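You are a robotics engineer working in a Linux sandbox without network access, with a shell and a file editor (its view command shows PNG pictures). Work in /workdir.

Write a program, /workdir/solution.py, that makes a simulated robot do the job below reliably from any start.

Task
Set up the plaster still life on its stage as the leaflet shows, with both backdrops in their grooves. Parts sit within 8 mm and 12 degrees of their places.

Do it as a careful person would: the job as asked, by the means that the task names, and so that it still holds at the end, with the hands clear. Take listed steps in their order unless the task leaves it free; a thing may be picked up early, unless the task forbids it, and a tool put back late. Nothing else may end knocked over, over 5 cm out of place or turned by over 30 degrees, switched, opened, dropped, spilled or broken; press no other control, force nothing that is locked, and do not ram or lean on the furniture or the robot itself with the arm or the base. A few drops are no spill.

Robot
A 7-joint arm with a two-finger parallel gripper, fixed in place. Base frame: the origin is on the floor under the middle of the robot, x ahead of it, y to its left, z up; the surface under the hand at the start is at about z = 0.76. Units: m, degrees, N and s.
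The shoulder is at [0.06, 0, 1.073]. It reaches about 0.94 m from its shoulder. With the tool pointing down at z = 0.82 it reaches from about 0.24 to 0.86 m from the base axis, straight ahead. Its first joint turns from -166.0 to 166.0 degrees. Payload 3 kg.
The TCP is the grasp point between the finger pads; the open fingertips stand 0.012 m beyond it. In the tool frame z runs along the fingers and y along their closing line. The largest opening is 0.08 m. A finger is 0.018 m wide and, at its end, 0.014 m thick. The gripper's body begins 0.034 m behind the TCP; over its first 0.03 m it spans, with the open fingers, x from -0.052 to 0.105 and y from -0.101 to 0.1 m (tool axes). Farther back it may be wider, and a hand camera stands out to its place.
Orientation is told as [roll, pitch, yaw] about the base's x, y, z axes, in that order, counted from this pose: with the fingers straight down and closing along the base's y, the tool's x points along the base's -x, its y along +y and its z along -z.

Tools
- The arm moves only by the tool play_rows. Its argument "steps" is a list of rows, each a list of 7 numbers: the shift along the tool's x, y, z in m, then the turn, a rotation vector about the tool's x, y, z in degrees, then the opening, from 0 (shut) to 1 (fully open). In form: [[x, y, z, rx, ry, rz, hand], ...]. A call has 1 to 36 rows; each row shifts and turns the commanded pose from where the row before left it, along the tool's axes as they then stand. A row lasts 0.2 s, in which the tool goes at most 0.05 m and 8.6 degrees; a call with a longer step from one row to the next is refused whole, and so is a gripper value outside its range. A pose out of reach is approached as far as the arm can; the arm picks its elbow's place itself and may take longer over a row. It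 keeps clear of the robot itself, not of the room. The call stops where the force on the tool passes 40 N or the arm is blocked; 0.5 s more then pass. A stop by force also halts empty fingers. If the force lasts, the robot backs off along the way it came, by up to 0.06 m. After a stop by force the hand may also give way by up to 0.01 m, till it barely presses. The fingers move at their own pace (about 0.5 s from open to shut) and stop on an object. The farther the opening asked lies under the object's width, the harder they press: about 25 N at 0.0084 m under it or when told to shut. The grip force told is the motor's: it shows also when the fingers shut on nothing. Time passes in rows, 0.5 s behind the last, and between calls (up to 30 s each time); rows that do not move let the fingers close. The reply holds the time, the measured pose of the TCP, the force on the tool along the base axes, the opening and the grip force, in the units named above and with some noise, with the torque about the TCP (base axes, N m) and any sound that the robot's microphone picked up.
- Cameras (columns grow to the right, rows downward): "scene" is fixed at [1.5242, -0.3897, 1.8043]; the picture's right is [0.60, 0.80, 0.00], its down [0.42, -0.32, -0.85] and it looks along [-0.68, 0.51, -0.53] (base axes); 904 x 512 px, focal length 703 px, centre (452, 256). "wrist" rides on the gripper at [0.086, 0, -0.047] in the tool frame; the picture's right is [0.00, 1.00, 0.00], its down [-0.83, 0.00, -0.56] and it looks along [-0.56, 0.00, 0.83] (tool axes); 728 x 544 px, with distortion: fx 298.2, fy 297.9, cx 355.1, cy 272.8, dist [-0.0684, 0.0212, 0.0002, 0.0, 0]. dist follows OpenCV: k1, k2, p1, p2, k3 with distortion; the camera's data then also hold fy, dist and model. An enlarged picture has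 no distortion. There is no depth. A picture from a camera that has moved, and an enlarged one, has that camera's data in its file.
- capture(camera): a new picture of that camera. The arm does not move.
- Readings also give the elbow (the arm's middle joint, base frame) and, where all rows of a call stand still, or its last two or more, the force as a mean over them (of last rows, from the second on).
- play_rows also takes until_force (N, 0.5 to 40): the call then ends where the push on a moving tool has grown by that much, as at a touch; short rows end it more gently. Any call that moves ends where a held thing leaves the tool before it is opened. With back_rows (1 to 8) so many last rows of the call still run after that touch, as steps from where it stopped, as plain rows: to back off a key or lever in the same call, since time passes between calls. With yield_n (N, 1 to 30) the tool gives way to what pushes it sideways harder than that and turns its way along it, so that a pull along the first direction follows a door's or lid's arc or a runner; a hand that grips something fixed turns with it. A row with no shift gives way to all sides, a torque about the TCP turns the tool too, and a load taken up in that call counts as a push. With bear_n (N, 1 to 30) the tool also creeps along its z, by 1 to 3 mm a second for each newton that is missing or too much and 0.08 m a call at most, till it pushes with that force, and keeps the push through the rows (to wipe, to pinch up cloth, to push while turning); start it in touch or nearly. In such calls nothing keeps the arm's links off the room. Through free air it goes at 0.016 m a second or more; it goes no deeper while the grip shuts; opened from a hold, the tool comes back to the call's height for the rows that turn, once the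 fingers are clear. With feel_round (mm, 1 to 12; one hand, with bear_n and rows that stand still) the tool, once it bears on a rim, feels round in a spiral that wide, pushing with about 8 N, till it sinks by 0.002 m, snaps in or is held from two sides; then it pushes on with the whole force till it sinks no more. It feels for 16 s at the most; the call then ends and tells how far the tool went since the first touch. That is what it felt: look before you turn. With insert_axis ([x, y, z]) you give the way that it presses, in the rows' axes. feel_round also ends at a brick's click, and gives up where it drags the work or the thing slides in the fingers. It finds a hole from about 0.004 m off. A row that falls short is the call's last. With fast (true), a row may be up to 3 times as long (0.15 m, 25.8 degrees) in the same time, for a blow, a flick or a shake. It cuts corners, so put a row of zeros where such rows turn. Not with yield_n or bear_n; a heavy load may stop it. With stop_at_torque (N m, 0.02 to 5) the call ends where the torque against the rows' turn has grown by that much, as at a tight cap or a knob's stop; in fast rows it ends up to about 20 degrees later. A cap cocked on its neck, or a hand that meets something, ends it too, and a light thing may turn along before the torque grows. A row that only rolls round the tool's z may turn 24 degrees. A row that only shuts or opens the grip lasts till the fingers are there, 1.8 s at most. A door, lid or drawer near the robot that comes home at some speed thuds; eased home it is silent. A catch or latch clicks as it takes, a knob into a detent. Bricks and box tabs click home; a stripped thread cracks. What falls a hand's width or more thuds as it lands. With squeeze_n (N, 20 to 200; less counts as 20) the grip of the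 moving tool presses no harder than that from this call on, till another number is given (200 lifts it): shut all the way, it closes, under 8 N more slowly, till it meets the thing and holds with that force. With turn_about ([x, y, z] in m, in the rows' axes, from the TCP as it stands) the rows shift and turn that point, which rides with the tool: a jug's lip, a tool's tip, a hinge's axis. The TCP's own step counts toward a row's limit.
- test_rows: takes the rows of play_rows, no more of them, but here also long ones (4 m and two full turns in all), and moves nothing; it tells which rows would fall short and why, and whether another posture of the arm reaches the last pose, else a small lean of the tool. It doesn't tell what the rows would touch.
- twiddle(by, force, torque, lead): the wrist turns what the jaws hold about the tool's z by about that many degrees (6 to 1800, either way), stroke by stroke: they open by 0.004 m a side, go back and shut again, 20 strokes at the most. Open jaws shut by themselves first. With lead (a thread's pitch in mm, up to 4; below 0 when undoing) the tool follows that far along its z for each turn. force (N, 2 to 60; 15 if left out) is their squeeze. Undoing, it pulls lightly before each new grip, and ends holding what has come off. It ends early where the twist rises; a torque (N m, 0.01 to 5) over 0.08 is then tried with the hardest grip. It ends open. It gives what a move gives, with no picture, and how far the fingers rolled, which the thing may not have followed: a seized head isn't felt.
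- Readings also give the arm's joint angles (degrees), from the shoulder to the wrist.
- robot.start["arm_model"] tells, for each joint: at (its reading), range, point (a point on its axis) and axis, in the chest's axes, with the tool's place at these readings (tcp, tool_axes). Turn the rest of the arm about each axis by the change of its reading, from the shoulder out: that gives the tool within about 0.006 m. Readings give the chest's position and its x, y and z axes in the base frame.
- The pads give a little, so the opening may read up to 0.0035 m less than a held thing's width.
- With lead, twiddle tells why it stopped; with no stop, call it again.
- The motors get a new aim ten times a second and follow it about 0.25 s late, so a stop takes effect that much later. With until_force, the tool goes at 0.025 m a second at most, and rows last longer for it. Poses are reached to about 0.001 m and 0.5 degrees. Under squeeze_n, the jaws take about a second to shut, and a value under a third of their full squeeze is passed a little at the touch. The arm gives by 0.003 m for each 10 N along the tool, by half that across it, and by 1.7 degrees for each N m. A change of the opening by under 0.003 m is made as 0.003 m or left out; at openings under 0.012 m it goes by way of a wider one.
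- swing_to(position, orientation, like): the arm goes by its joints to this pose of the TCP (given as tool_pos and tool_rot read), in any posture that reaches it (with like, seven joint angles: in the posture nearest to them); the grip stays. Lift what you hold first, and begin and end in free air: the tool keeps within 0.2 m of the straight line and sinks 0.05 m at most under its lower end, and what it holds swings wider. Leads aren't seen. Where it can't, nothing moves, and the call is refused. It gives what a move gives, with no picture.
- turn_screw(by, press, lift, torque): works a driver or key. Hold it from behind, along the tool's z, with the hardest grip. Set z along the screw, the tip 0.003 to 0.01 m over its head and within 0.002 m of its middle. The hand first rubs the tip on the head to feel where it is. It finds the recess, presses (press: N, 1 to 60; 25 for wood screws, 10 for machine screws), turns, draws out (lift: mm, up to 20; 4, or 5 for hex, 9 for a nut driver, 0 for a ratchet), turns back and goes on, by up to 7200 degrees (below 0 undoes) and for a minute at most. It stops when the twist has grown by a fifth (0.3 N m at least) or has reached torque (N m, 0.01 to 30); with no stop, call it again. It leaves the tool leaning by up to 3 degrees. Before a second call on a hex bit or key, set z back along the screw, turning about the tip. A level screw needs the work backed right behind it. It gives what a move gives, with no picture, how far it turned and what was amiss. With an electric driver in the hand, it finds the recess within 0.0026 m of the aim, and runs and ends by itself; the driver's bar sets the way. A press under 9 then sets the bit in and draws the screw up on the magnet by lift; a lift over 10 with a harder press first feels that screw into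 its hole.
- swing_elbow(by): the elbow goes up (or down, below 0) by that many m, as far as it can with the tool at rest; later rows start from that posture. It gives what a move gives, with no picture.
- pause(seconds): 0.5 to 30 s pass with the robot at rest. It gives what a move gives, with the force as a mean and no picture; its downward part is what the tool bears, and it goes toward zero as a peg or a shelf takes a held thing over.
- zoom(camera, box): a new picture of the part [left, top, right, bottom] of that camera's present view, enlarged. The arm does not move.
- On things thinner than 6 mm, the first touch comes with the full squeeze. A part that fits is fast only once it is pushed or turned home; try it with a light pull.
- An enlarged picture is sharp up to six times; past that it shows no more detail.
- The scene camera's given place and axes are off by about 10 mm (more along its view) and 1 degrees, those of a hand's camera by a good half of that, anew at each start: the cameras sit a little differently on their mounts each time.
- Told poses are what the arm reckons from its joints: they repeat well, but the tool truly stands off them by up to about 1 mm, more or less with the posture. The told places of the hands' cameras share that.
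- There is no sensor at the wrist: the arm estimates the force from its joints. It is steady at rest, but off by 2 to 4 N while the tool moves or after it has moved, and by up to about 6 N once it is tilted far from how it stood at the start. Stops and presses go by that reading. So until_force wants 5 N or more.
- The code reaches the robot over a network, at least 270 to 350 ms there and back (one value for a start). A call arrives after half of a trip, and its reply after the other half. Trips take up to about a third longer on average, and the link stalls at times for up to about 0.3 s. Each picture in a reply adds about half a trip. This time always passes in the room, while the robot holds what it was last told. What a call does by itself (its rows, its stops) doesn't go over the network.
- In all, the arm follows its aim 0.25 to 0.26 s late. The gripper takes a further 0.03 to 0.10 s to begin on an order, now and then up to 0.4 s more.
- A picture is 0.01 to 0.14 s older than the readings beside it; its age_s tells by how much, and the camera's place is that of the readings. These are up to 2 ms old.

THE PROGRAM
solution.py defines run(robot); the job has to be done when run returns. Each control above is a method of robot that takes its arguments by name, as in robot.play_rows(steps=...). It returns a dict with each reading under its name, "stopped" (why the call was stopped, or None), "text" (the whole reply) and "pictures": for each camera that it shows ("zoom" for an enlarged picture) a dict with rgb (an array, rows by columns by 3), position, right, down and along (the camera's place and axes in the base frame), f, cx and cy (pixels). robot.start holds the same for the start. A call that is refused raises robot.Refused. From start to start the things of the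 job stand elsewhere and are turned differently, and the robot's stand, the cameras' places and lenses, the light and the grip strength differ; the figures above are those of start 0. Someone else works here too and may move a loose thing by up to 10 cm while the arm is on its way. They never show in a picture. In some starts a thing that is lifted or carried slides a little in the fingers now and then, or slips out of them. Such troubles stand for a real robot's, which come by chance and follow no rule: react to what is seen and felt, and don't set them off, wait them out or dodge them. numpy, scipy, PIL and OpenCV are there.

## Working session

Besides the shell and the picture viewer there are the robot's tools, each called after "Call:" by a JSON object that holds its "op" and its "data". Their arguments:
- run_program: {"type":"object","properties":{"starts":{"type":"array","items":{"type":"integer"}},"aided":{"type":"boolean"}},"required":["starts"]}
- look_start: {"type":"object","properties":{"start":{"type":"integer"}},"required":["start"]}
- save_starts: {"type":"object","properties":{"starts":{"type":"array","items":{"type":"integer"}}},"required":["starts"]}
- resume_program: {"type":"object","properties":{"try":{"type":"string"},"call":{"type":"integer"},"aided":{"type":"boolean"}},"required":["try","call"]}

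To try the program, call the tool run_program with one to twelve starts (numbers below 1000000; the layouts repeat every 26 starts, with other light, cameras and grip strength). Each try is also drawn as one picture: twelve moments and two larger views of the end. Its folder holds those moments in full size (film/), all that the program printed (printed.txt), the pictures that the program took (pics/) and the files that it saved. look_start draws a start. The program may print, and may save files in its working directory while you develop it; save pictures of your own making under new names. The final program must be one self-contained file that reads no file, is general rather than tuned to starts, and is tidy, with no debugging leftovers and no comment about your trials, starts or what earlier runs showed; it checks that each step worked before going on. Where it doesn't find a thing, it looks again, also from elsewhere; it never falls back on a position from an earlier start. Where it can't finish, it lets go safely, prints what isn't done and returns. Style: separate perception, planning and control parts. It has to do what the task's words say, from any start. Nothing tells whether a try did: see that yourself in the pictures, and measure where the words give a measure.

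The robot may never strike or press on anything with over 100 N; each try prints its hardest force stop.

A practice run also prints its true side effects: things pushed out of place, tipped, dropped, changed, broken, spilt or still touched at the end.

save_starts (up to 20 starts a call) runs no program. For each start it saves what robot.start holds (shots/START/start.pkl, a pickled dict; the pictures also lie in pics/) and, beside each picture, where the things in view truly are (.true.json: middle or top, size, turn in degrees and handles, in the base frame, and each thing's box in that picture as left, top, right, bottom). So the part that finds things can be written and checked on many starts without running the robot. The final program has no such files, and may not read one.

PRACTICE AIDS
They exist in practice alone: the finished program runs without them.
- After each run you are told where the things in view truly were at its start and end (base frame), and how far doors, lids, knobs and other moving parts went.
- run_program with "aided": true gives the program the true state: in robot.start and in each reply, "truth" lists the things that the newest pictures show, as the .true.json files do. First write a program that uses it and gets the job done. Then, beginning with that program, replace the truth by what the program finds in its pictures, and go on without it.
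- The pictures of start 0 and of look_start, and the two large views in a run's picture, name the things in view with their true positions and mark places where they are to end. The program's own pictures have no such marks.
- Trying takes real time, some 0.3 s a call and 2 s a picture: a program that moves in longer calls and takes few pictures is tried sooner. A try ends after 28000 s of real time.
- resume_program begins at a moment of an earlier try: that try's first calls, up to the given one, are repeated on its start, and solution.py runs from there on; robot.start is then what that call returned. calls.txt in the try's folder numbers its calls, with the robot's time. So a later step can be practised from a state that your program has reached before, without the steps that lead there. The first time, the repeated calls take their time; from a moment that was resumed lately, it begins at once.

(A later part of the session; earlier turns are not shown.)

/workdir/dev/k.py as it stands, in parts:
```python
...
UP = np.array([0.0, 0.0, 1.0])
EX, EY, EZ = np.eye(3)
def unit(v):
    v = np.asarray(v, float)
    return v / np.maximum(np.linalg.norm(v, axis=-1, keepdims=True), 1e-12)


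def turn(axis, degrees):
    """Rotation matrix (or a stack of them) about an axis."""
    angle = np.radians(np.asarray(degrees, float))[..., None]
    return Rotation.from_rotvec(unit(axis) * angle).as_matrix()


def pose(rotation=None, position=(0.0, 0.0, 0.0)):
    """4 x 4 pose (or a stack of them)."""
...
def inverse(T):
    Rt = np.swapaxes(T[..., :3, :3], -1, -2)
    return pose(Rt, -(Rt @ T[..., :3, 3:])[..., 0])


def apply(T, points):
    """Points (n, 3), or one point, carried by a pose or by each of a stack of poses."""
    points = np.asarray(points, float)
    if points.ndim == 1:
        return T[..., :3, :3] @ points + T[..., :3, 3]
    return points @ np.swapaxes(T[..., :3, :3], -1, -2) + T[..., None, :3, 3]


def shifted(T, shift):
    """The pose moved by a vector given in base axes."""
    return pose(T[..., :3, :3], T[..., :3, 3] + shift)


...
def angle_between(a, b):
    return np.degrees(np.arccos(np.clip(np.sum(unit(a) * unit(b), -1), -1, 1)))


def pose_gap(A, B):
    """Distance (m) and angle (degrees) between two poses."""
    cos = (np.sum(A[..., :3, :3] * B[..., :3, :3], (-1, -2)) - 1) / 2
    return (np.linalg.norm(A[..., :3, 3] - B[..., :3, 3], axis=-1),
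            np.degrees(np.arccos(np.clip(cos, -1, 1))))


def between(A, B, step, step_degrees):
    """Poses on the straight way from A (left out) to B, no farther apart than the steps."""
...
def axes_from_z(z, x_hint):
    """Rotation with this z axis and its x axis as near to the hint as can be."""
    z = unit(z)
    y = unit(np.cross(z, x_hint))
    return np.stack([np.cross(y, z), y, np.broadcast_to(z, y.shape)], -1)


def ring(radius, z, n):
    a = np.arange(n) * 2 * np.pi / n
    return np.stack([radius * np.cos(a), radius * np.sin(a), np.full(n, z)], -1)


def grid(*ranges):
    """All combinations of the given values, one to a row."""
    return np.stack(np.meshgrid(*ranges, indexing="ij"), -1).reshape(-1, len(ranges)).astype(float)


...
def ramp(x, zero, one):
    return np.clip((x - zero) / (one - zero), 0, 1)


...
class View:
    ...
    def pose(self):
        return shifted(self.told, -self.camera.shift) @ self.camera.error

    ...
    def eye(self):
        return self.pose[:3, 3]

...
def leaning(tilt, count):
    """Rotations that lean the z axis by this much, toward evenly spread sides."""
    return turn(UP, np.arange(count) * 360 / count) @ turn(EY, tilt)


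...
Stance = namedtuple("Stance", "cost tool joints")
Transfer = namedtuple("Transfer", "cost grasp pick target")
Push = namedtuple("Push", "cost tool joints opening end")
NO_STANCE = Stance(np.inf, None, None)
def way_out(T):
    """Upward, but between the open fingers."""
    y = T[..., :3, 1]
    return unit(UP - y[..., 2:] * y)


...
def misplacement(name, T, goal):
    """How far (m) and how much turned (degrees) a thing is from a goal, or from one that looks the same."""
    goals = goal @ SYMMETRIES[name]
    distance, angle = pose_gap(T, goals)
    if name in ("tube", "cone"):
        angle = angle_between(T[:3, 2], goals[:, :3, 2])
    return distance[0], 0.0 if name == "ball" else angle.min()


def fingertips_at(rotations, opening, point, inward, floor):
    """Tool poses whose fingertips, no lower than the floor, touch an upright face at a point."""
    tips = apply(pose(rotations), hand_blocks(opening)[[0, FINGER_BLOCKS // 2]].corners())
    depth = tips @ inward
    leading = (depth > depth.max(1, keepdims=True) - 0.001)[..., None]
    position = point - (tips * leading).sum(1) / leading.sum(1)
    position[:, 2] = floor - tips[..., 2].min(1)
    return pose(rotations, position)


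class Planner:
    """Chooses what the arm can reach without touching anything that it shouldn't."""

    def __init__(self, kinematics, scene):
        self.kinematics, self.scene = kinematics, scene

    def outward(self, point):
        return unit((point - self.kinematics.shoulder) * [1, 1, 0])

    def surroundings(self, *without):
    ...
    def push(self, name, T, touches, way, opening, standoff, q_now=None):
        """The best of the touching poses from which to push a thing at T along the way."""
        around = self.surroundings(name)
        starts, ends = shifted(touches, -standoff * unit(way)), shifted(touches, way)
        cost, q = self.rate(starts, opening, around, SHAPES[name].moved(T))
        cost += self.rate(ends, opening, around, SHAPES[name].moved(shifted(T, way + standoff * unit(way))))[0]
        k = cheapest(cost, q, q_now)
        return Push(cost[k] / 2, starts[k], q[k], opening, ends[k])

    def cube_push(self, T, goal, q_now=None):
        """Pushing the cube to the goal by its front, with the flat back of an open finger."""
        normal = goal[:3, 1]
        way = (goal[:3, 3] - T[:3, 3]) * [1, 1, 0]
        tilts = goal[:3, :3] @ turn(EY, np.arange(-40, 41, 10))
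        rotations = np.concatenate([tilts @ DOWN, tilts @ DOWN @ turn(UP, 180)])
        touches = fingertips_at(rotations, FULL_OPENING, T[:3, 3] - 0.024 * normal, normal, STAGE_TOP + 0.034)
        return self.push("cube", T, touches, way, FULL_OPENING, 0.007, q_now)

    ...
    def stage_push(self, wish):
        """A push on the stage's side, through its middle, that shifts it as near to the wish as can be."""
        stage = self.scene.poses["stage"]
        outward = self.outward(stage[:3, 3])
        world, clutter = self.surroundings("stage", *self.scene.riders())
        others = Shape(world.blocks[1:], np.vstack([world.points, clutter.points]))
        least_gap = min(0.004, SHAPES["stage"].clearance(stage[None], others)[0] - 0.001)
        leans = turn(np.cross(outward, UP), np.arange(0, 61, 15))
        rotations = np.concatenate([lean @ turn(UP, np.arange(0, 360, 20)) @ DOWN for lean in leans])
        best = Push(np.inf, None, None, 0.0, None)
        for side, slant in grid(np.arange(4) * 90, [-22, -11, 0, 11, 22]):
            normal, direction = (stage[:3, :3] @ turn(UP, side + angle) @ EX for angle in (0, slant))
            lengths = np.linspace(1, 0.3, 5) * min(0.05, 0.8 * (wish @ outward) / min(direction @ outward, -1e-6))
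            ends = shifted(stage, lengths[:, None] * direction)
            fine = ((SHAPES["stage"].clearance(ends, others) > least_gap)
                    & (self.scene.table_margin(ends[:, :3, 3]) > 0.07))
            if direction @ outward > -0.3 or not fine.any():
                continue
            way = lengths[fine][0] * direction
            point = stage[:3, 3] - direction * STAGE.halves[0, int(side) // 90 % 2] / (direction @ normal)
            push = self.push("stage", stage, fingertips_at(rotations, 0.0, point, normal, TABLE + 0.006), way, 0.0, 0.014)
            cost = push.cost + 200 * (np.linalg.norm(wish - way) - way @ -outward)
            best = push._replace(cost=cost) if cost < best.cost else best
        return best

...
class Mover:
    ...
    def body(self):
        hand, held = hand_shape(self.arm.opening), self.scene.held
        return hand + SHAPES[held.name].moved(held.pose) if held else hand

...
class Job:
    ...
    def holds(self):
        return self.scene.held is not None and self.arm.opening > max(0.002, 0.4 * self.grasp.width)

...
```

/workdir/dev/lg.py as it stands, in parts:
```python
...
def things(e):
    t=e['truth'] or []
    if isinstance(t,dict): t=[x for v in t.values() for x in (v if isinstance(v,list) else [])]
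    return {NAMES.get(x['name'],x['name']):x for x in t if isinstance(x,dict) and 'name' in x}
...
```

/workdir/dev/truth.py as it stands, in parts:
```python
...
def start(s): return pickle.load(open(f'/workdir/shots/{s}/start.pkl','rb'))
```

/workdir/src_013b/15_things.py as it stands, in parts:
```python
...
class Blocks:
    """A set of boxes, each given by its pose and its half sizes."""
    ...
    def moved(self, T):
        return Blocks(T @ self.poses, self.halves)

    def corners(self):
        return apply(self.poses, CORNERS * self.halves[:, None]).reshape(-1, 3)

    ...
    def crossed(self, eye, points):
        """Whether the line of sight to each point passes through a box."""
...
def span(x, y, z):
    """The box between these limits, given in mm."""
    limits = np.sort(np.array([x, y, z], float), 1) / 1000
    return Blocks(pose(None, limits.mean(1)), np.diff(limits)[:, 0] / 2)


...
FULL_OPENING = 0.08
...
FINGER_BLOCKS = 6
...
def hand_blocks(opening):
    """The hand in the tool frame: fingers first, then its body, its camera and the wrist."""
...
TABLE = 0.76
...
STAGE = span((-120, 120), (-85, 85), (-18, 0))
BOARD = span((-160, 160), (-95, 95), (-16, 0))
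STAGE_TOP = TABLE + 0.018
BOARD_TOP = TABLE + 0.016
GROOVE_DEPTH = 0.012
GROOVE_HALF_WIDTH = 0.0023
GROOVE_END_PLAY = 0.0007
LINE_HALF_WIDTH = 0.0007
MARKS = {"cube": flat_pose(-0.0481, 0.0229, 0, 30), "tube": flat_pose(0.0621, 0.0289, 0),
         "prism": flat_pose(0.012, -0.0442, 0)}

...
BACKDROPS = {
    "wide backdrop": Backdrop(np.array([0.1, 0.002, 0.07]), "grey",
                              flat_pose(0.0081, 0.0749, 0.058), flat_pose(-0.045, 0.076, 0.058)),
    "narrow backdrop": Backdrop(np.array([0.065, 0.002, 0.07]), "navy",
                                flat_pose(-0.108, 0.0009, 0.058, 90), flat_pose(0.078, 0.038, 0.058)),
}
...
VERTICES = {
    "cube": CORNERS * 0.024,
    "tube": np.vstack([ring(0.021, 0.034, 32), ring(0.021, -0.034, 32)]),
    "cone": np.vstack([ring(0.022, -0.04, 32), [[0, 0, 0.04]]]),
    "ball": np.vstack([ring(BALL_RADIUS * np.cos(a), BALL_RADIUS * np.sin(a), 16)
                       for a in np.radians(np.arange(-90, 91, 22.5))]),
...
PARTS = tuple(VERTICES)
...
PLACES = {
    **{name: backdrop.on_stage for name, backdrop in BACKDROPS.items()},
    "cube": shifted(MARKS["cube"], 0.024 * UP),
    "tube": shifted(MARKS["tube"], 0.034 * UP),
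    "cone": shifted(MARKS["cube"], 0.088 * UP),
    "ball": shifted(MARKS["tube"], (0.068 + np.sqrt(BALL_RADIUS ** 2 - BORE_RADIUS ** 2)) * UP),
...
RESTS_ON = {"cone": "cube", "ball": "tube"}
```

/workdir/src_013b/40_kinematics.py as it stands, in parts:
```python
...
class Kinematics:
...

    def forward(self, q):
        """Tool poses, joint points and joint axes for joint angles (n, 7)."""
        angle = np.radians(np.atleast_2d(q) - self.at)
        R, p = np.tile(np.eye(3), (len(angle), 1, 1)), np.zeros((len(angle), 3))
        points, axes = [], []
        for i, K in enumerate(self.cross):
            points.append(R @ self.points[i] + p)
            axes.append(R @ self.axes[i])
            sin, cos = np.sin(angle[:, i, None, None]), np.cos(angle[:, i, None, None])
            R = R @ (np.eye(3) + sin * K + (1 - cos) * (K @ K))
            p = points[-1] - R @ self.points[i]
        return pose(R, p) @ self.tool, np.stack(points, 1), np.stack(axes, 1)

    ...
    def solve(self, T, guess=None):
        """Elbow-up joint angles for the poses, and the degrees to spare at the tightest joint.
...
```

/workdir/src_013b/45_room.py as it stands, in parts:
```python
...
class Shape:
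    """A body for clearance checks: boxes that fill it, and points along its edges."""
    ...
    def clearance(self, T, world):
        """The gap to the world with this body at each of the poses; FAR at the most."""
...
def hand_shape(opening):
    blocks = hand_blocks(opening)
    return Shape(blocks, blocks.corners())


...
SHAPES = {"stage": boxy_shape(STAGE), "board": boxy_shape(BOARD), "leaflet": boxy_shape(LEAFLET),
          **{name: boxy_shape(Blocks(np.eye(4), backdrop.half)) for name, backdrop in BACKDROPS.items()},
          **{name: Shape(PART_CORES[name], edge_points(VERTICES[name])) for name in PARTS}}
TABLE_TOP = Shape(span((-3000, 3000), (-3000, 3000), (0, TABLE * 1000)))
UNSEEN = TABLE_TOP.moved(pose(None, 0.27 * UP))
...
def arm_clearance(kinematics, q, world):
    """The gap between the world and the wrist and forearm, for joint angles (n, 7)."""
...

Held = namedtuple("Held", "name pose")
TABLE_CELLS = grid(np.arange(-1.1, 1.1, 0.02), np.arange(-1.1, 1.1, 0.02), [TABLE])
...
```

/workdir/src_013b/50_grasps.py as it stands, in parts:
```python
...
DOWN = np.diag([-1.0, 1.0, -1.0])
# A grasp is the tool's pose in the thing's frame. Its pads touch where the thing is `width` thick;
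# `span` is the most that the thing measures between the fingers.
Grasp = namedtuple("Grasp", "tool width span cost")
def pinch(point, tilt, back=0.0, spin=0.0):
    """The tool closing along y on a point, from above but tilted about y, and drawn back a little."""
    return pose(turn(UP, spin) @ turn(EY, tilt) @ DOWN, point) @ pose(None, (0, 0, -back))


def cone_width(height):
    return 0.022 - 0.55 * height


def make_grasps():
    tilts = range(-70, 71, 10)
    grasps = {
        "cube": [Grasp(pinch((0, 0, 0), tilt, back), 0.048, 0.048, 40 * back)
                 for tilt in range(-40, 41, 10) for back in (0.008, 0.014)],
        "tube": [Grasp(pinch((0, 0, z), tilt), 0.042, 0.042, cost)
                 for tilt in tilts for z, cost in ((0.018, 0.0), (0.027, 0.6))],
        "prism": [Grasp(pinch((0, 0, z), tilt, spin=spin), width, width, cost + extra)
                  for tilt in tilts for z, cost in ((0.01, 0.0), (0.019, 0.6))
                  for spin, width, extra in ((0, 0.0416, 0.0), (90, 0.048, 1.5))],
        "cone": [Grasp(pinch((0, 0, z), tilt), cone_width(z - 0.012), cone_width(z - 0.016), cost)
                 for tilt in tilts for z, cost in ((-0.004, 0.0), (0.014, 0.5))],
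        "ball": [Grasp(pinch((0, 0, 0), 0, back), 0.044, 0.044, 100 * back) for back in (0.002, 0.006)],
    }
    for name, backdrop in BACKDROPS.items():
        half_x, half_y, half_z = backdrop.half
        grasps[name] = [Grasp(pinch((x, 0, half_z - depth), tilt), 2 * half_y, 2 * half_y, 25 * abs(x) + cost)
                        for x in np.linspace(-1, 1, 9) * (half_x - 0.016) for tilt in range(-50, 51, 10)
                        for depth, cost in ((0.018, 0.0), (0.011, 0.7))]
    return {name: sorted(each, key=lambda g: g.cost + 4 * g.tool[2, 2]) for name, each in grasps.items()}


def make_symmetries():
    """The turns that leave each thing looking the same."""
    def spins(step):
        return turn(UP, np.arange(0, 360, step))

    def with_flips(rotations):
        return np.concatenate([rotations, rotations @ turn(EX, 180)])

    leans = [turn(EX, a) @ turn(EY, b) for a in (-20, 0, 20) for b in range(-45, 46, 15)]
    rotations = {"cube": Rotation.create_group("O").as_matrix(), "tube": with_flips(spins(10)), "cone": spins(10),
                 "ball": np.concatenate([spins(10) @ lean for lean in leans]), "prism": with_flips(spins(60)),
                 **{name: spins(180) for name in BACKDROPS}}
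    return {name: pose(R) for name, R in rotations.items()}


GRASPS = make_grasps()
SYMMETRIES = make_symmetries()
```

View /workdir/dev/s.png

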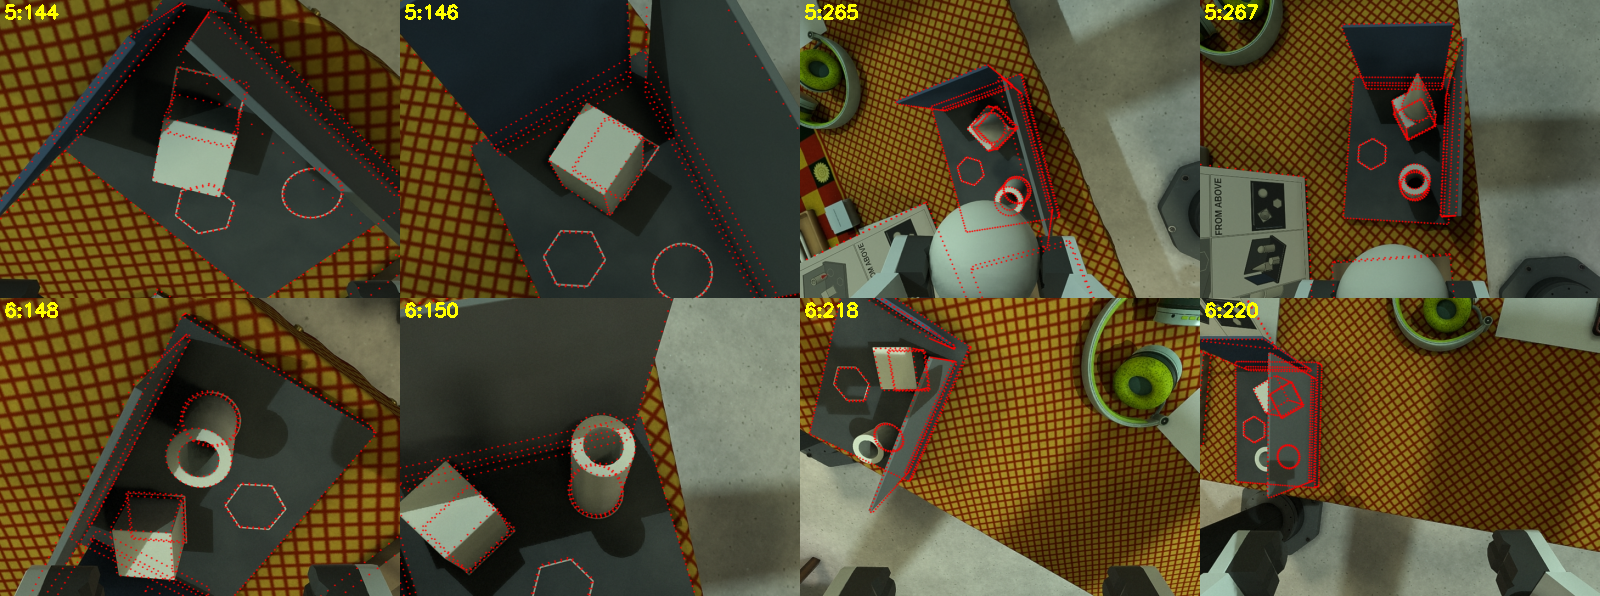

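```bash
cd /workdir; python - <<'E'
def sub(path, a, b):
    s=open(path).read(); assert s.count(a)==1,(path,a,s.count(a)); open(path,'w').write(s.replace(a,b))
def cut(path, a, b, new):
    s=open(path).read(); i=s.index(a); j=s.index(b,i) if b else len(s); open(path,'w').write(s[:i]+new+s[j:])

t='src/15_things.py'
sub(t,'''LINE_HALF_WIDTH = 0.0007
''','''LINE_HALF_WIDTH = 0.0007
BOARD_POCKET = np.array([0.12, -0.047, 0.0])
''')
sub(t,'''BOARD_TOP = TABLE + 0.016
''','''BOARD_TOP = TABLE + 0.016
BASES = {"stage": STAGE, "board": BOARD}
''')

r='src/45_room.py'
sub(r,'''TABLE_TOP = Shape(''','''SCREENS = {**{name: SHAPES[name].blocks for name in ("leaflet", "cube", *BACKDROPS)},
           "tube": span((-20, 20), (-20, 20), (-34, 34)), "ball": span((-19, 19), (-19, 19), (-19, 19)),
           "cone": span((-17, 17), (-17, 17), (-40, -10)) + span((-9, 9), (-9, 9), (-10, 28)),
           "prism": span((-21, 21), (-21, 21), (-26, 26))}
TABLE_TOP = Shape(''')
cut(r,'Held = namedtuple',None,'''Held = namedtuple("Held", "name pose grasp")
TABLE_STEPS = np.arange(-1.1, 1.1, 0.02)
TABLE_CELLS = grid(TABLE_STEPS, TABLE_STEPS, [TABLE])


class Scene:
    """Where the things were last seen, which of those places are in doubt, and where the table has shown bare."""

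    def __init__(self):
        self.poses, self.doubted, self.held = {}, set(), None
        self.bare = np.zeros(len(TABLE_CELLS), bool)

    def knows(self, name):
        return name in self.poses and name not in self.doubted

    def put(self, name, T):
        self.poses[name] = T
        self.doubted.discard(name)

    def goal(self, name):
        return self.poses["stage"] @ PLACES[name]

    def slots(self, name):
        """A backdrop's pose in its groove in the stage, and in the cast board."""
        return self.goal(name), self.poses["board"] @ BACKDROPS[name].on_board

    def world(self, without=()):
        """All that is in the way. Till the leaflet is found, something as tall may stand anywhere."""
        ground = TABLE_TOP if "leaflet" in self.poses else UNSEEN
        return sum((SHAPES[name].moved(T) for name, T in self.poses.items() if name not in without), ground)

    def solids(self, without=()):
        """The boxes of the table and of the things that are known to be where they were."""
        return self.world((*without, *self.doubted)).blocks

    def screens(self, without=()):
        """The boxes that may hide other things."""
        return sum((SCREENS[name].moved(self.poses[name]) for name in SCREENS
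                    if self.knows(name) and name not in without), Blocks())

    def is_over(self, base, T):
        return np.all(np.abs(apply(inverse(self.poses[base]), T[:3, 3])[:2]) < BASES[base].halves[0, :2])

    def riders(self, base):
        """The things that stand on the stage, or on the cast board."""
        return [name for name in PLACES if name in self.poses and self.is_over(base, self.poses[name])]

    def move_base(self, base, T):
        shift = T @ inverse(self.poses[base])
        self.poses.update({name: shift @ self.poses[name] for name in self.riders(base)})
        self.put(base, T)

    def table_margin(self, points):
        """How far inside the table's edges the points lie."""
        patches = ndimage.binary_opening(self.bare.reshape(len(TABLE_STEPS), -1), np.ones((3, 3)))
        edges = ConvexHull(TABLE_CELLS[patches.ravel(), :2]).equations
        return -(points[..., :2] @ edges[:, :2].T + edges[:, 2]).max(-1)

    def clutter(self):
        """Whatever else may stand on the table: posts where it has never shown bare."""
        cells = TABLE_CELLS[~self.bare]
        cells = cells[self.table_margin(cells) > 0.02]
        cells = cells[self.world().blocks[1:].distance(cells + 0.015 * UP) > 0.035]
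        return Shape(points=[cells + height * UP for height in (0.01, 0.035, 0.06, 0.085)])
''')

g='src/50_grasps.py'
sub(g,'''# `span` is the most that the thing measures between the fingers.''','''# `span` is the most room that the thing takes up between the fingers.''')
cut(g,'def make_grasps','def make_symmetries','''def make_grasps():
    tilts = range(-70, 71, 10)
    grasps = {
        "cube": [Grasp(pinch((0, 0, 0), tilt, back), 0.048, 0.048, 40 * back)
                 for tilt in range(-40, 41, 10) for back in (0.002, 0.008, 0.014)],
        "tube": [Grasp(pinch((0, 0, z), tilt), 0.042, 0.042, cost)
                 for tilt in tilts for z, cost in ((0.008, 0.0), (0.018, 0.3), (0.027, 1.2))],
        "prism": [Grasp(pinch((0, 0, z), tilt, spin=spin), width, width, cost + extra)
                  for tilt in tilts for z, cost in ((0.003, 0.0), (0.011, 0.3), (0.019, 1.2))
                  for spin, width, extra in ((0, 0.0416, 0.0), (90, 0.048, 1.5))],
        "cone": [Grasp(pinch((0, 0, z), tilt, back), cone_width(z - 0.011), cone_width(z - 0.016), cost + 60 * back)
                 for tilt in range(-100, 101, 10) for z, cost in ((-0.016, 0.3), (-0.004, 0.0), (0.012, 0.6))
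                 for back in ((0.0, 0.007) if abs(tilt) > 40 else (0.0,))],
        "ball": [Grasp(pinch((0, 0, 0), 0, back), 0.044, 0.044, cost) for back, cost in ((0.002, 0.0), (0.006, 1.5))],
    }
    for name, backdrop in BACKDROPS.items():
        half_x, half_y, half_z = backdrop.half
        grasps[name] = [Grasp(pinch((x, 0, half_z - depth), tilt), 2 * half_y, 0.014, 35 * abs(x) + cost)
                        for x in np.linspace(-1, 1, 9) * (half_x - 0.016) for tilt in range(-50, 51, 10)
                        for depth, cost in ((0.027, 0.0), (0.018, 0.5), (0.011, 1.5))]
    return {name: sorted(each, key=lambda g: g.cost + 4 * g.tool[2, 2]) for name, each in grasps.items()}


''')
open(g,'a').write('''
# Let go leaning by no more than this (degrees), a part settles on its foot.
SAFE_LEAN = {"tube": 18.0, "cone": 33.0, "prism": 20.0}
LYING = {"tube": turn(EY, 90), "cone": turn(EY, 105.4), "prism": turn(EY, 90) @ turn(UP, 30)}
''')
E
cat > src/55_planner.py <<'E'


# ======================================================================================
# Planning: stances, transfers and pushes
# ======================================================================================

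FINGER_ROOM = 0.007
RELEASE_ROOM = 0.004
LEAST_GAP = 0.0025
LEAST_SPARE = 6.0
STEEPEST_TILT = 68.0
HOVER = 0.06
EASY_COST, FAIR_COST, ANY_COST = 5.0, 9.0, 1000.0
CUBE_RUN_UPS = np.array([0.066, 0.08, 0.094])

Places = namedtuple("Places", "poses costs")
Stance = namedtuple("Stance", "cost tool joints place")
Transfer = namedtuple("Transfer", "cost grasp pick target")
Push = namedtuple("Push", "cost tool joints opening end")


def only(T):
    return Places(T[None], np.zeros(1))


def way_out(T):
    """Upward, but between the open fingers."""
    y = T[..., :3, 1]
    return unit(UP - y[..., 2:] * y)


def tilt_of(T):
    return angle_between(T[..., :3, 2], -UP)


def travel(q, q_now):
    """The cost of the joints' way from where they are, if that is given."""
    return 0.0 if q_now is None else np.abs(q - q_now).sum(1) / 150


def misplacement(name, T, goal):
    """How far (m) and how much turned (degrees) a thing is from a goal, or from one that looks the same."""
    goals = goal @ SYMMETRIES[name]
    distance, angle = pose_gap(T, goals)
    if name in ("tube", "cone"):
        angle = angle_between(T[:3, 2], goals[:, :3, 2])
    return distance[0], 0.0 if name == "ball" else angle.min()


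def fingertips_at(rotations, opening, point, inward, floor):
    """Tool poses whose fingertips, no lower than the floor, touch an upright face at a point."""
    tips = apply(pose(rotations), hand_blocks(opening)[[0, FINGER_BLOCKS // 2]].corners())
    depth = tips @ inward
    leading = (depth > depth.max(1, keepdims=True) - 0.001)[..., None]
    position = point - (tips * leading).sum(1) / leading.sum(1)
    position[:, 2] = floor - tips[..., 2].min(1)
    return pose(rotations, position)


class Planner:
    """Chooses what the arm can reach without touching anything that it shouldn't."""

    def __init__(self, kinematics, scene):
        self.kinematics, self.scene = kinematics, scene

    def supposing(self, without=()):
        """A planner for a copy of the scene, which may be changed to try things out."""
        scene = deepcopy(self.scene)
        scene.poses = {name: T for name, T in scene.poses.items() if name not in without}
        return Planner(self.kinematics, scene)

    def surroundings(self, *without):
        return self.scene.world(without), self.scene.clutter()

    # ---------------------------------------------------------------- stances

    def rate(self, T, opening, surroundings, name, at):
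        """The cost (infinite if impossible) of lowering the hand to each pose, at a thing; and the joint angles."""
        world, clutter = surroundings
        cost, q = np.full(len(T), np.inf), np.zeros((len(T), 7))
        hand = hand_shape(opening)
        k = np.flatnonzero(tilt_of(T) < STEEPEST_TILT)
        k = k[hand.clearance(T[k], world) > LEAST_GAP]
        if not len(k):
            return cost, q
        q[k], spare = self.kinematics.solve(T[k])
        spare = np.minimum(spare, self.kinematics.solve(shifted(T[k], HOVER * UP), q[k])[1])
        way = [shifted(T[k], height * way_out(T[k])) for height in np.linspace(0, HOVER, 4)]
        gap = np.min([hand.clearance(poses, world) for poses in way] + [arm_clearance(self.kinematics, q[k], world)], 0)
        to_thing = inverse(np.broadcast_to(at, T.shape)[k])
        own = np.min([hand.clearance(to_thing @ poses, SHAPES[name]) for poses in way], 0)
        cost[k] = (8 * ramp(gap, 0.014, 0.0) ** 2 + 6 * ramp(spare, 35, 0) ** 2 + (tilt_of(T[k]) / 40) ** 2
                   + 3 * ramp(own, RELEASE_ROOM, 0.0) + 8 * ramp(hand.clearance(T[k], clutter), 0.012, -0.005))
        cost[k[(gap < LEAST_GAP) | (spare < LEAST_SPARE) | (own < 0.0015)]] = np.inf
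        return cost, q

    def stance(self, name, places, grasp, room, surroundings, bound=ANY_COST, q_now=None):
        """The best pose of the tool that has this grasp on a thing at one of the places; None if none is under the bound."""
        tools = (places.poses[:, None] @ SYMMETRIES[name] @ grasp.tool).reshape(-1, 4, 4)
        at, extra = (np.repeat(values, len(SYMMETRIES[name]), 0) for values in places)
        least = np.where(tilt_of(tools) < STEEPEST_TILT, extra + (tilt_of(tools) / 40) ** 2, np.inf)
        best, best_rank, order = None, np.inf, np.argsort(least)
        for first in range(0, len(order), 150):
            k = order[first:first + 150]
            k = k[least[k] < min(bound, best_rank)]
            if not len(k):
                break
            cost, q = self.rate(tools[k], grasp.span + 2 * room, surroundings, name, at[k])
            cost += extra[k]
            rank = np.where(cost < bound, cost + travel(q, q_now), np.inf)
            i = np.argmin(rank)
            if rank[i] < best_rank:
                best, best_rank = Stance(cost[i], tools[k[i]], q[i], at[k[i]]), rank[i]
        return best

    def can_hold(self, name, places, room, bound):
        """Whether there is a grasp on a thing at one of the places that costs less than the bound."""
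        around = self.surroundings(name)
        return any(self.stance(name, places, grasp, room, around, bound) for grasp in GRASPS[name])

    # ---------------------------------------------------------------- places

    def room_at(self, name, T):
        """The gap to the other things with this one just above each of the poses."""
        others = self.scene.world((name, *BASES))
        return SHAPES[name].clearance(shifted(T, 0.02 * UP), others)

    def targets(self, name):
        """Where to set a thing down on the stage. The cube stops short: it is pushed from there."""
        goal = self.scene.goal(name)
        if name in RESTS_ON and RESTS_ON[name] in self.scene.poses:
            off = (self.scene.poses[RESTS_ON[name]] - self.scene.goal(RESTS_ON[name]))[:3, 3] * [1, 1, 0]
            goal = shifted(goal, off if name == "ball" else 0.6 * off)
        places = only(goal)
        if name == "cube":
            starts = goal @ pose(None, -CUBE_RUN_UPS[:, None] * EY)
            places = Places(starts, 30 * (CUBE_RUN_UPS - CUBE_RUN_UPS[0]) + [self.cube_push(T, goal).cost for T in starts])
        taken = np.minimum(self.room_at(name, places.poses), self.room_at(name, goal[None])) < 0.002
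        return Places(places.poses, np.where(taken, np.inf, places.costs))

    def free_spots(self, name):
        """A few roomy points on the cast board, or failing that on the table near it, and their costs."""
        board = self.scene.poses["board"]
        local = grid(np.linspace(-0.12, 0.12, 9), np.linspace(-0.055, 0.045, 5), [0])
        on_board = apply(board, local[np.linalg.norm(local - BOARD_POCKET, axis=1) > 0.045])
        cells = TABLE_CELLS[self.scene.bare & (np.linalg.norm(TABLE_CELLS - board[:3, 3], axis=1) < 0.3)]
        cells = cells[(self.scene.table_margin(cells) > 0.06) & (self.scene.solids([name])[1:].distance(cells) > 0.05)]
        spots = np.vstack([on_board, cells])
        room = self.scene.screens([name]).distance(spots + 0.03 * UP)
        costs = (3 * ramp(room, 0.12, 0.04) + 3.0 * (spots[:, 2] < BOARD_TOP - 0.005)
                 + 3 * ramp(STAGE.moved(self.scene.poses["stage"]).distance(spots), 0.14, 0.05))
        chosen = []
        for k in np.argsort(costs + np.linalg.norm(spots - board[:3, 3], axis=1)):
            if room[k] > 0.045 and len(chosen) < 4 and all(np.linalg.norm(spots[k] - spots[j]) > 0.07 for j in chosen):
                chosen.append(k)
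        return spots[chosen], costs[chosen]

    def laid_out(self, name, attitudes, attitude_costs):
        """The places of a part in each of the attitudes at each of the free spots."""
        spots, costs = self.free_spots(name)
        heights = -(VERTICES[name] @ attitudes[:, 2].T).min(0)
        poses = pose(attitudes[None], spots[:, None] + heights[:, None] * UP)
        return Places(poses.reshape(-1, 4, 4), np.add.outer(costs, attitude_costs).ravel())

    def rests(self, name):
        """Where a thing can stand for the time being."""
        board = self.scene.poses["board"]
        if name in BACKDROPS:
            slot = self.scene.slots(name)[1][None]
            return Places(slot, np.where(self.room_at(name, slot) > 0.002, 0.0, np.inf))
        attitudes = board[:3, :3] @ turn(UP, {"cube": [0, 30, 60], "prism": [0, 30]}.get(name, [0]))
        costs = np.zeros(len(attitudes))
        for share in (0.4, 0.7, 1.0) if name in SAFE_LEAN else ():
            attitudes = np.concatenate([attitudes, leaning(share * SAFE_LEAN[name], 12)])
            costs = np.append(costs, [0.5 + 3 * share ** 2] * 12)
        places = self.laid_out(name, attitudes, costs)
        pocket = pose(None, apply(board, BOARD_POCKET + 0.019 * UP))[None]
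        if name == "ball" and self.room_at(name, pocket)[0] > 0.015:
            return Places(np.concatenate([pocket, places.poses]), np.append(0.0, places.costs + 4))
        return places

    def lying_rests(self, name):
        """Where a part can lie, best across the arm's reach, to be stood up from there."""
        headings = np.arange(0, 360, 45)
        outward = self.kinematics.outward(self.scene.poses["board"][:3, 3])
        return self.laid_out(name, turn(UP, headings) @ LYING[name], 3 * np.abs(turn(UP, headings)[:, :, 0] @ outward))

    # ---------------------------------------------------------------- transfers

    def transfer(self, name, targets, q_now=None):
        """The best way to take a thing to one of the targets, or None."""
        source, around = self.scene.poses[name], self.surroundings(name)
        if self.room_at(name, source[None])[0] < -0.005 or not np.isfinite(targets.costs).any():
            return None
        best, bound = None, ANY_COST
        for grasp in GRASPS[name]:
            left = bound - grasp.cost
            pick = self.stance(name, only(source), grasp, FINGER_ROOM, around, left - targets.costs.min(), q_now)
            place = pick and self.stance(name, targets, grasp, RELEASE_ROOM, around, left - pick.cost)
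            if place:
                bound = grasp.cost + pick.cost + place.cost
                best = Transfer(bound, grasp, pick, place.place)
        return best

    def is_lying(self, name):
        return name in LYING and misplacement(name, self.scene.poses[name], np.eye(4))[1] > 40

    def way_aside(self, name, q_now=None):
        """The best transfer of a thing to a rest, upright if it can be; or None."""
        return (self.transfer(name, self.rests(name), q_now)
                or (self.transfer(name, self.lying_rests(name), q_now) if self.is_lying(name) else None))

    def way_to_stage(self, name, q_now=None):
        """The best transfer of a thing to the stage, or to a rest where it can be gripped anew for that; or None."""
        targets = self.targets(name)
        direct = self.transfer(name, targets, q_now)
        if name in BACKDROPS or (direct and (direct.cost < FAIR_COST or not self.is_lying(name))):
            return direct
        if not direct and not self.can_hold(name, targets, RELEASE_ROOM, ANY_COST):
            return None
        return (self.transfer(name, self.rests(name), q_now) or direct) if direct else self.way_aside(name, q_now)

    def hindrance(self, name, way):
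        """A thing that has to be put aside so that the way, a method of the planner, finds a transfer; or None."""
        poses = self.scene.poses
        ends = np.array([poses[name][:3, 3], self.scene.goal(name)[:3, 3]])
        gaps = {other: SHAPES[other].blocks.moved(poses[other]).distance(ends).min()
                for other in PLACES if other != name and other in poses}
        near = [other for other in gaps if gaps[other] < 0.16]
        near.sort(key=lambda other: (self.scene.is_over("stage", poses[other]), other in BACKDROPS, gaps[other]))
        for count, other in enumerate(near, 1):
            if way(self.supposing(without=near[:count]), name):
                return other
        return None

    def stranded_by(self, name, names):
        """One of the named parts that the hand can take now, but hardly once this thing is in its place; or None."""
        then = self.supposing()
        then.scene.poses[name] = self.scene.goal(name)
        for other in names:
            if other in PARTS and other != name and self.scene.knows(other):
                source = only(self.scene.poses[other])
                if (pose_gap(source.poses[0], then.scene.poses[name])[0] < 0.22
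                        and not then.can_hold(other, source, FINGER_ROOM, FAIR_COST)
                        and self.can_hold(other, source, FINGER_ROOM, FAIR_COST)):
                    return other
        return None

    # ---------------------------------------------------------------- pushes

    def push(self, name, T, touches, way, opening, standoff, q_now=None):
        """The best of the touching poses from which to push a thing at T along the way."""
        around = self.surroundings(name)
        starts, ends = shifted(touches, -standoff * unit(way)), shifted(touches, way)
        cost, q = self.rate(starts, opening, around, name, T)
        cost += self.rate(ends, opening, around, name, shifted(T, way + standoff * unit(way)))[0]
        k = np.argmin(cost + travel(q, q_now))
        return Push(cost[k] / 2, starts[k], q[k], opening, ends[k])

    def cube_push(self, T, goal, q_now=None):
        """Pushing the cube to the goal by its front, with the flat back of an open finger."""
        normal = goal[:3, 1]
        way = (goal[:3, 3] - T[:3, 3]) * [1, 1, 0]
        tilts = goal[:3, :3] @ turn(EY, np.arange(-40, 41, 10))
        rotations = np.concatenate([tilts @ DOWN, tilts @ DOWN @ turn(UP, 180)])
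        touches = fingertips_at(rotations, FULL_OPENING, T[:3, 3] - 0.024 * normal, normal, STAGE_TOP + 0.034)
        return self.push("cube", T, touches, way, FULL_OPENING, 0.007, q_now)

    def can_set(self, names, bound):
        """Whether the arm can set these things on the stage, one after the other, each for less than the bound."""
        trial = self.supposing()
        for name in names:
            if not trial.can_hold(name, trial.targets(name), RELEASE_ROOM, bound):
                return False
            trial.scene.poses[name] = trial.scene.goal(name)
        return True

    def stage_wish(self, names, allowance):
        """The shift toward the robot that the stage needs for these things to be set on it; None if it needs none.

        Within the allowance it is shifted for ease, beyond it only as far as it must be."""
        stage = self.scene.poses["stage"]
        inward = -self.kinematics.outward(stage[:3, 3])
        trial = self.supposing(without=["board", *names])
        trial.scene.bare[:] = True
        for nearer in np.arange(0, 0.15, 0.011):
            trial.scene.move_base("stage", shifted(stage, nearer * inward))
            if trial.can_set(names, EASY_COST if nearer + 0.011 <= allowance else ANY_COST):
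                return nearer * inward if nearer else None
        return None

    def stage_push(self, wish):
        """A push on the stage's side, through its middle, that shifts it as near to the wish as can be."""
        stage = self.scene.poses["stage"]
        inward = -self.kinematics.outward(stage[:3, 3])
        world, clutter = self.surroundings("stage", *self.scene.riders("stage"))
        others = Shape(world.blocks[1:], np.vstack([world.points, clutter.points]))
        least_gap = min(0.004, SHAPES["stage"].clearance(stage[None], others)[0] - 0.001)
        leans = turn(np.cross(UP, inward), np.arange(0, 61, 15))
        rotations = np.concatenate([lean @ turn(UP, np.arange(0, 360, 20)) @ DOWN for lean in leans])
        best = Push(np.inf, None, None, 0.0, None)
        for side, slant in grid(np.arange(4) * 90, [-22, -11, 0, 11, 22]):
            normal, direction = (stage[:3, :3] @ turn(UP, side + angle) @ EX for angle in (0, slant))
            if direction @ inward < 0.3:
                continue
            lengths = np.linspace(1, 0.3, 5) * min(0.05, np.linalg.norm(wish), 0.9 * (wish @ inward) / (direction @ inward))
            ends = shifted(stage, lengths[:, None] * direction)
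            fine = ((SHAPES["stage"].clearance(ends, others) > least_gap)
                    & (self.scene.table_margin(ends[:, :3, 3]) > 0.07))
            if fine.any():
                way = lengths[fine][0] * direction
                point = stage[:3, 3] - direction * STAGE.halves[0, int(side) // 90 % 2] / (direction @ normal)
                touches = fingertips_at(rotations, 0.0, point, normal, TABLE + 0.006)
                push = self.push("stage", stage, touches, way, 0.0, 0.014)
                cost = push.cost + 200 * (np.linalg.norm(wish - way) - way @ inward)
                best = push._replace(cost=cost) if cost < best.cost else best
        return best
E
cat > src/57_routes.py <<'E'


# ======================================================================================
# Planning: viewpoints and routes
# ======================================================================================

CRUISE_FLOOR = TABLE + 0.1
VIEWING_FLOOR = TABLE + 0.15
CRUISE_GAP = 0.018
SAG = 0.025

Sights = namedtuple("Sights", "directions costs")
Load = namedtuple("Load", "body held")


class Navigator:
    """Finds places to look from, and free ways for the hand with what it holds."""

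    def __init__(self, kinematics, scene):
        self.kinematics, self.scene = kinematics, scene

    def load(self, opening):
        hand, held = hand_shape(opening), self.scene.held
        thing = SHAPES[held.name].moved(held.pose) if held else None
        return Load(hand + thing if held else hand, thing)

    def sights_about(self, target, out, side):
        """A line of sight that leans outward and sideways from straight down; or, if need be, more outward."""
        outward, more = self.kinematics.outward(target), np.array([0.0, 0.3, 0.7])
        wanted = unit(out * outward + side * np.cross(UP, outward) - UP)
        return Sights(unit(wanted + more[:, None] * outward), 600 * more)

    def open_sights(self, points, distance, screens, earlier, normal=None):
        """Lines of sight that show the points, best unlike the earlier ones and not along a face with this normal."""
        target = points.mean(0)
        directions = unit(np.vstack([ring(0.25, -1, 6), ring(0.5, -1, 12), ring(0.85, -1, 12)]))
        costs = np.array([1500 * screens.crossed(target - distance * d, points).mean() for d in directions])
        costs += 100 * ramp(directions[:, 2], -0.85, -0.75) + 100 * ramp(directions @ self.kinematics.outward(target), 0.1, -0.5)
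        for age, direction in enumerate(earlier[::-1]):
            costs += 900 / (1 + age) * ramp(angle_between(directions, direction), 48, 10) ** 2
        if normal is not None:
            costs += 900 * ramp(np.abs(directions @ normal), 0.55, 0.1)
        return Sights(directions, costs)

    def viewpoint(self, camera, target, sights, distance, q_now, load, roll=None):
        """A stance whose camera looks at the target along one of the sights, or None."""
        k, farther, pitch, spin = grid(np.argsort(sights.costs)[:14], [0, 0.06, 0.14], [0, -14], np.arange(0, 360, 15)).T
        sight = sights.directions[k.astype(int)]
        axes = turn(sight, spin) @ axes_from_z(sight, [0.6, 0.8, 0]) @ turn(EX, pitch)
        T = pose(axes, target - (distance + farther)[:, None] * sight) @ inverse(camera.mount)
        cost = sights.costs[k.astype(int)] + 1500 * farther - pitch
        fine = (tilt_of(T) < STEEPEST_TILT) & (apply(T, load.body.blocks.corners())[..., 2].min(1) > VIEWING_FLOOR)
        if not fine.any():
            return None
        T, cost = T[fine], cost[fine]
        q, spare = self.kinematics.solve(T)
        cost += np.abs(q - q_now) @ [1, 1, 1, 1, 1, 1, 0.5] + (0 if roll is None else 3 * np.abs(q[:, 6] - roll))
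        order, world = np.argsort(cost), self.scene.world()
        order = order[spare[order] > 12]
        for k in np.array_split(order, len(order) // 60 + 1):
            k = k[(load.body.clearance(T[k], world) > 0.025) & (arm_clearance(self.kinematics, q[k], world) > 0.02)]
            if len(k):
                return Stance(cost[k[0]], T[k[0]], q[k[0]], None)
        return None

    def route(self, start, q_start, goal, q_goal, load):
        """The legs (up, across, down) of a free way between two poses, or None.

        It leaves room for a held thing to sag in the fingers."""
        world = self.scene.world()

        def gaps(path):
            gap = load.body.clearance(path, world)
            return np.minimum(gap, load.held.clearance(shifted(path, -SAG * UP), world)) if load.held else gap

        share = np.linspace(0, 1, 40)[:, None]
        joints = q_start + share * (q_goal - q_start)
        rotations = self.kinematics.forward(joints)[0][:, :3, :3]
        choices = grid(np.arange(0, 0.26, 0.02), [0, 0.04, 0.1, -0.04], [0, 0.3, 0.7], [0, 1, 2])
        choices = choices[np.argsort(np.abs(choices) @ [1, 0.7, 0.08, 0.01])]
        if pose_gap(start, goal)[1] < 20 and np.linalg.norm(goal[:2, 3] - start[:2, 3]) < 0.03:
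            rotations = Slerp([0, 1], Rotation.from_matrix([start[:3, :3], goal[:3, :3]]))(share[:, 0]).as_matrix()
            choices = np.vstack([[-1, 0, 0, 0], choices])
        direct = pose(rotations, (1 - share) * start[:3, 3] + share * goal[:3, 3])
        direct[0], direct[-1] = start, goal
        outward = self.kinematics.outward(direct[:, :3, 3])
        lowest = apply(direct, load.body.points)[..., 2].min(1, keepdims=True)
        profiles = (1.0, ramp(share, 1.0, 0.6), ramp(share, 0.0, 0.4))
        end_gaps = gaps(direct[[0, -1]]) - 0.003
        end_spare = min(0.0, self.kinematics.solve(direct[[0, -1]], joints[[0, -1]])[1].min() - 3)
        for extra, bow, pull, profile in choices:
            lift = np.maximum(CRUISE_FLOOR + extra - lowest, 0) * profiles[int(profile)]
            across = shifted(direct, lift * UP - outward * (bow * np.sin(np.pi * share) + pull * lift))
            legs = [between(start, across[0], 0.01, 5), across, between(across[-1], goal, 0.01, 5)]
            path = np.concatenate(legs)
            from_ends = np.linalg.norm((path[:, None, :3, 3] - direct[[0, -1], :3, 3]) * [1, 1, 0], axis=2)
            if np.any(gaps(path) < np.minimum((end_gaps + 0.25 * from_ends).min(1), CRUISE_GAP)):
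                continue
            guess = np.concatenate([[q_start] * len(legs[0]), joints, [q_goal] * len(legs[2])])
            q, spare = self.kinematics.solve(path, guess)
            if spare.min() >= end_spare and arm_clearance(self.kinematics, q, world).min() > 0:
                return legs
        return None
E
python - <<'E'
def sub(path, a, b):
    s=open(path).read(); assert s.count(a)==1,(path,a,s.count(a)); open(path,'w').write(s.replace(a,b))
sub('/workdir/src/40_kinematics.py','''    def forward(self, q):''','''    def outward(self, points):
        """The level direction from the shoulder to each point."""
        return unit((points - self.shoulder) * [1, 1, 0])

    def forward(self, q):''')
E
cat dev/mk.sh dev/x.sh; ls dev
```

```text
cd /workdir; cat dev/head.py src/[1-8]*.py > dev/k.py
cd /workdir; sh dev/mk.sh; cat dev/k.py dev/$1 > solution.py
a.txt
b.txt
b_bd.py
b_lik.py
b_one.py
b_rank.py
b_spots.py
basic.py
bench.py
collect.py
colp.py
colp2.py
cols.pkl
cols.py
data.py
draw.py
hand.png
handview.py
head.py
k.py
leaf.png
lg.py
m1.py
mk.sh
o0.txt
o1.txt
p1.py
pics.py
s.png
scenes0.png
scenes18.png
scenes9.png
sheet.py
show.py
slides.py
st.py
stage_mean.npy
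stage_rect.png
t13.py
t_cal.py
t_model.py
t_over.py
t_parts.py
t_place.py
t_wish.py
truth.py
wrap.py
x.sh
x1.py
x2.py
x3.py
```

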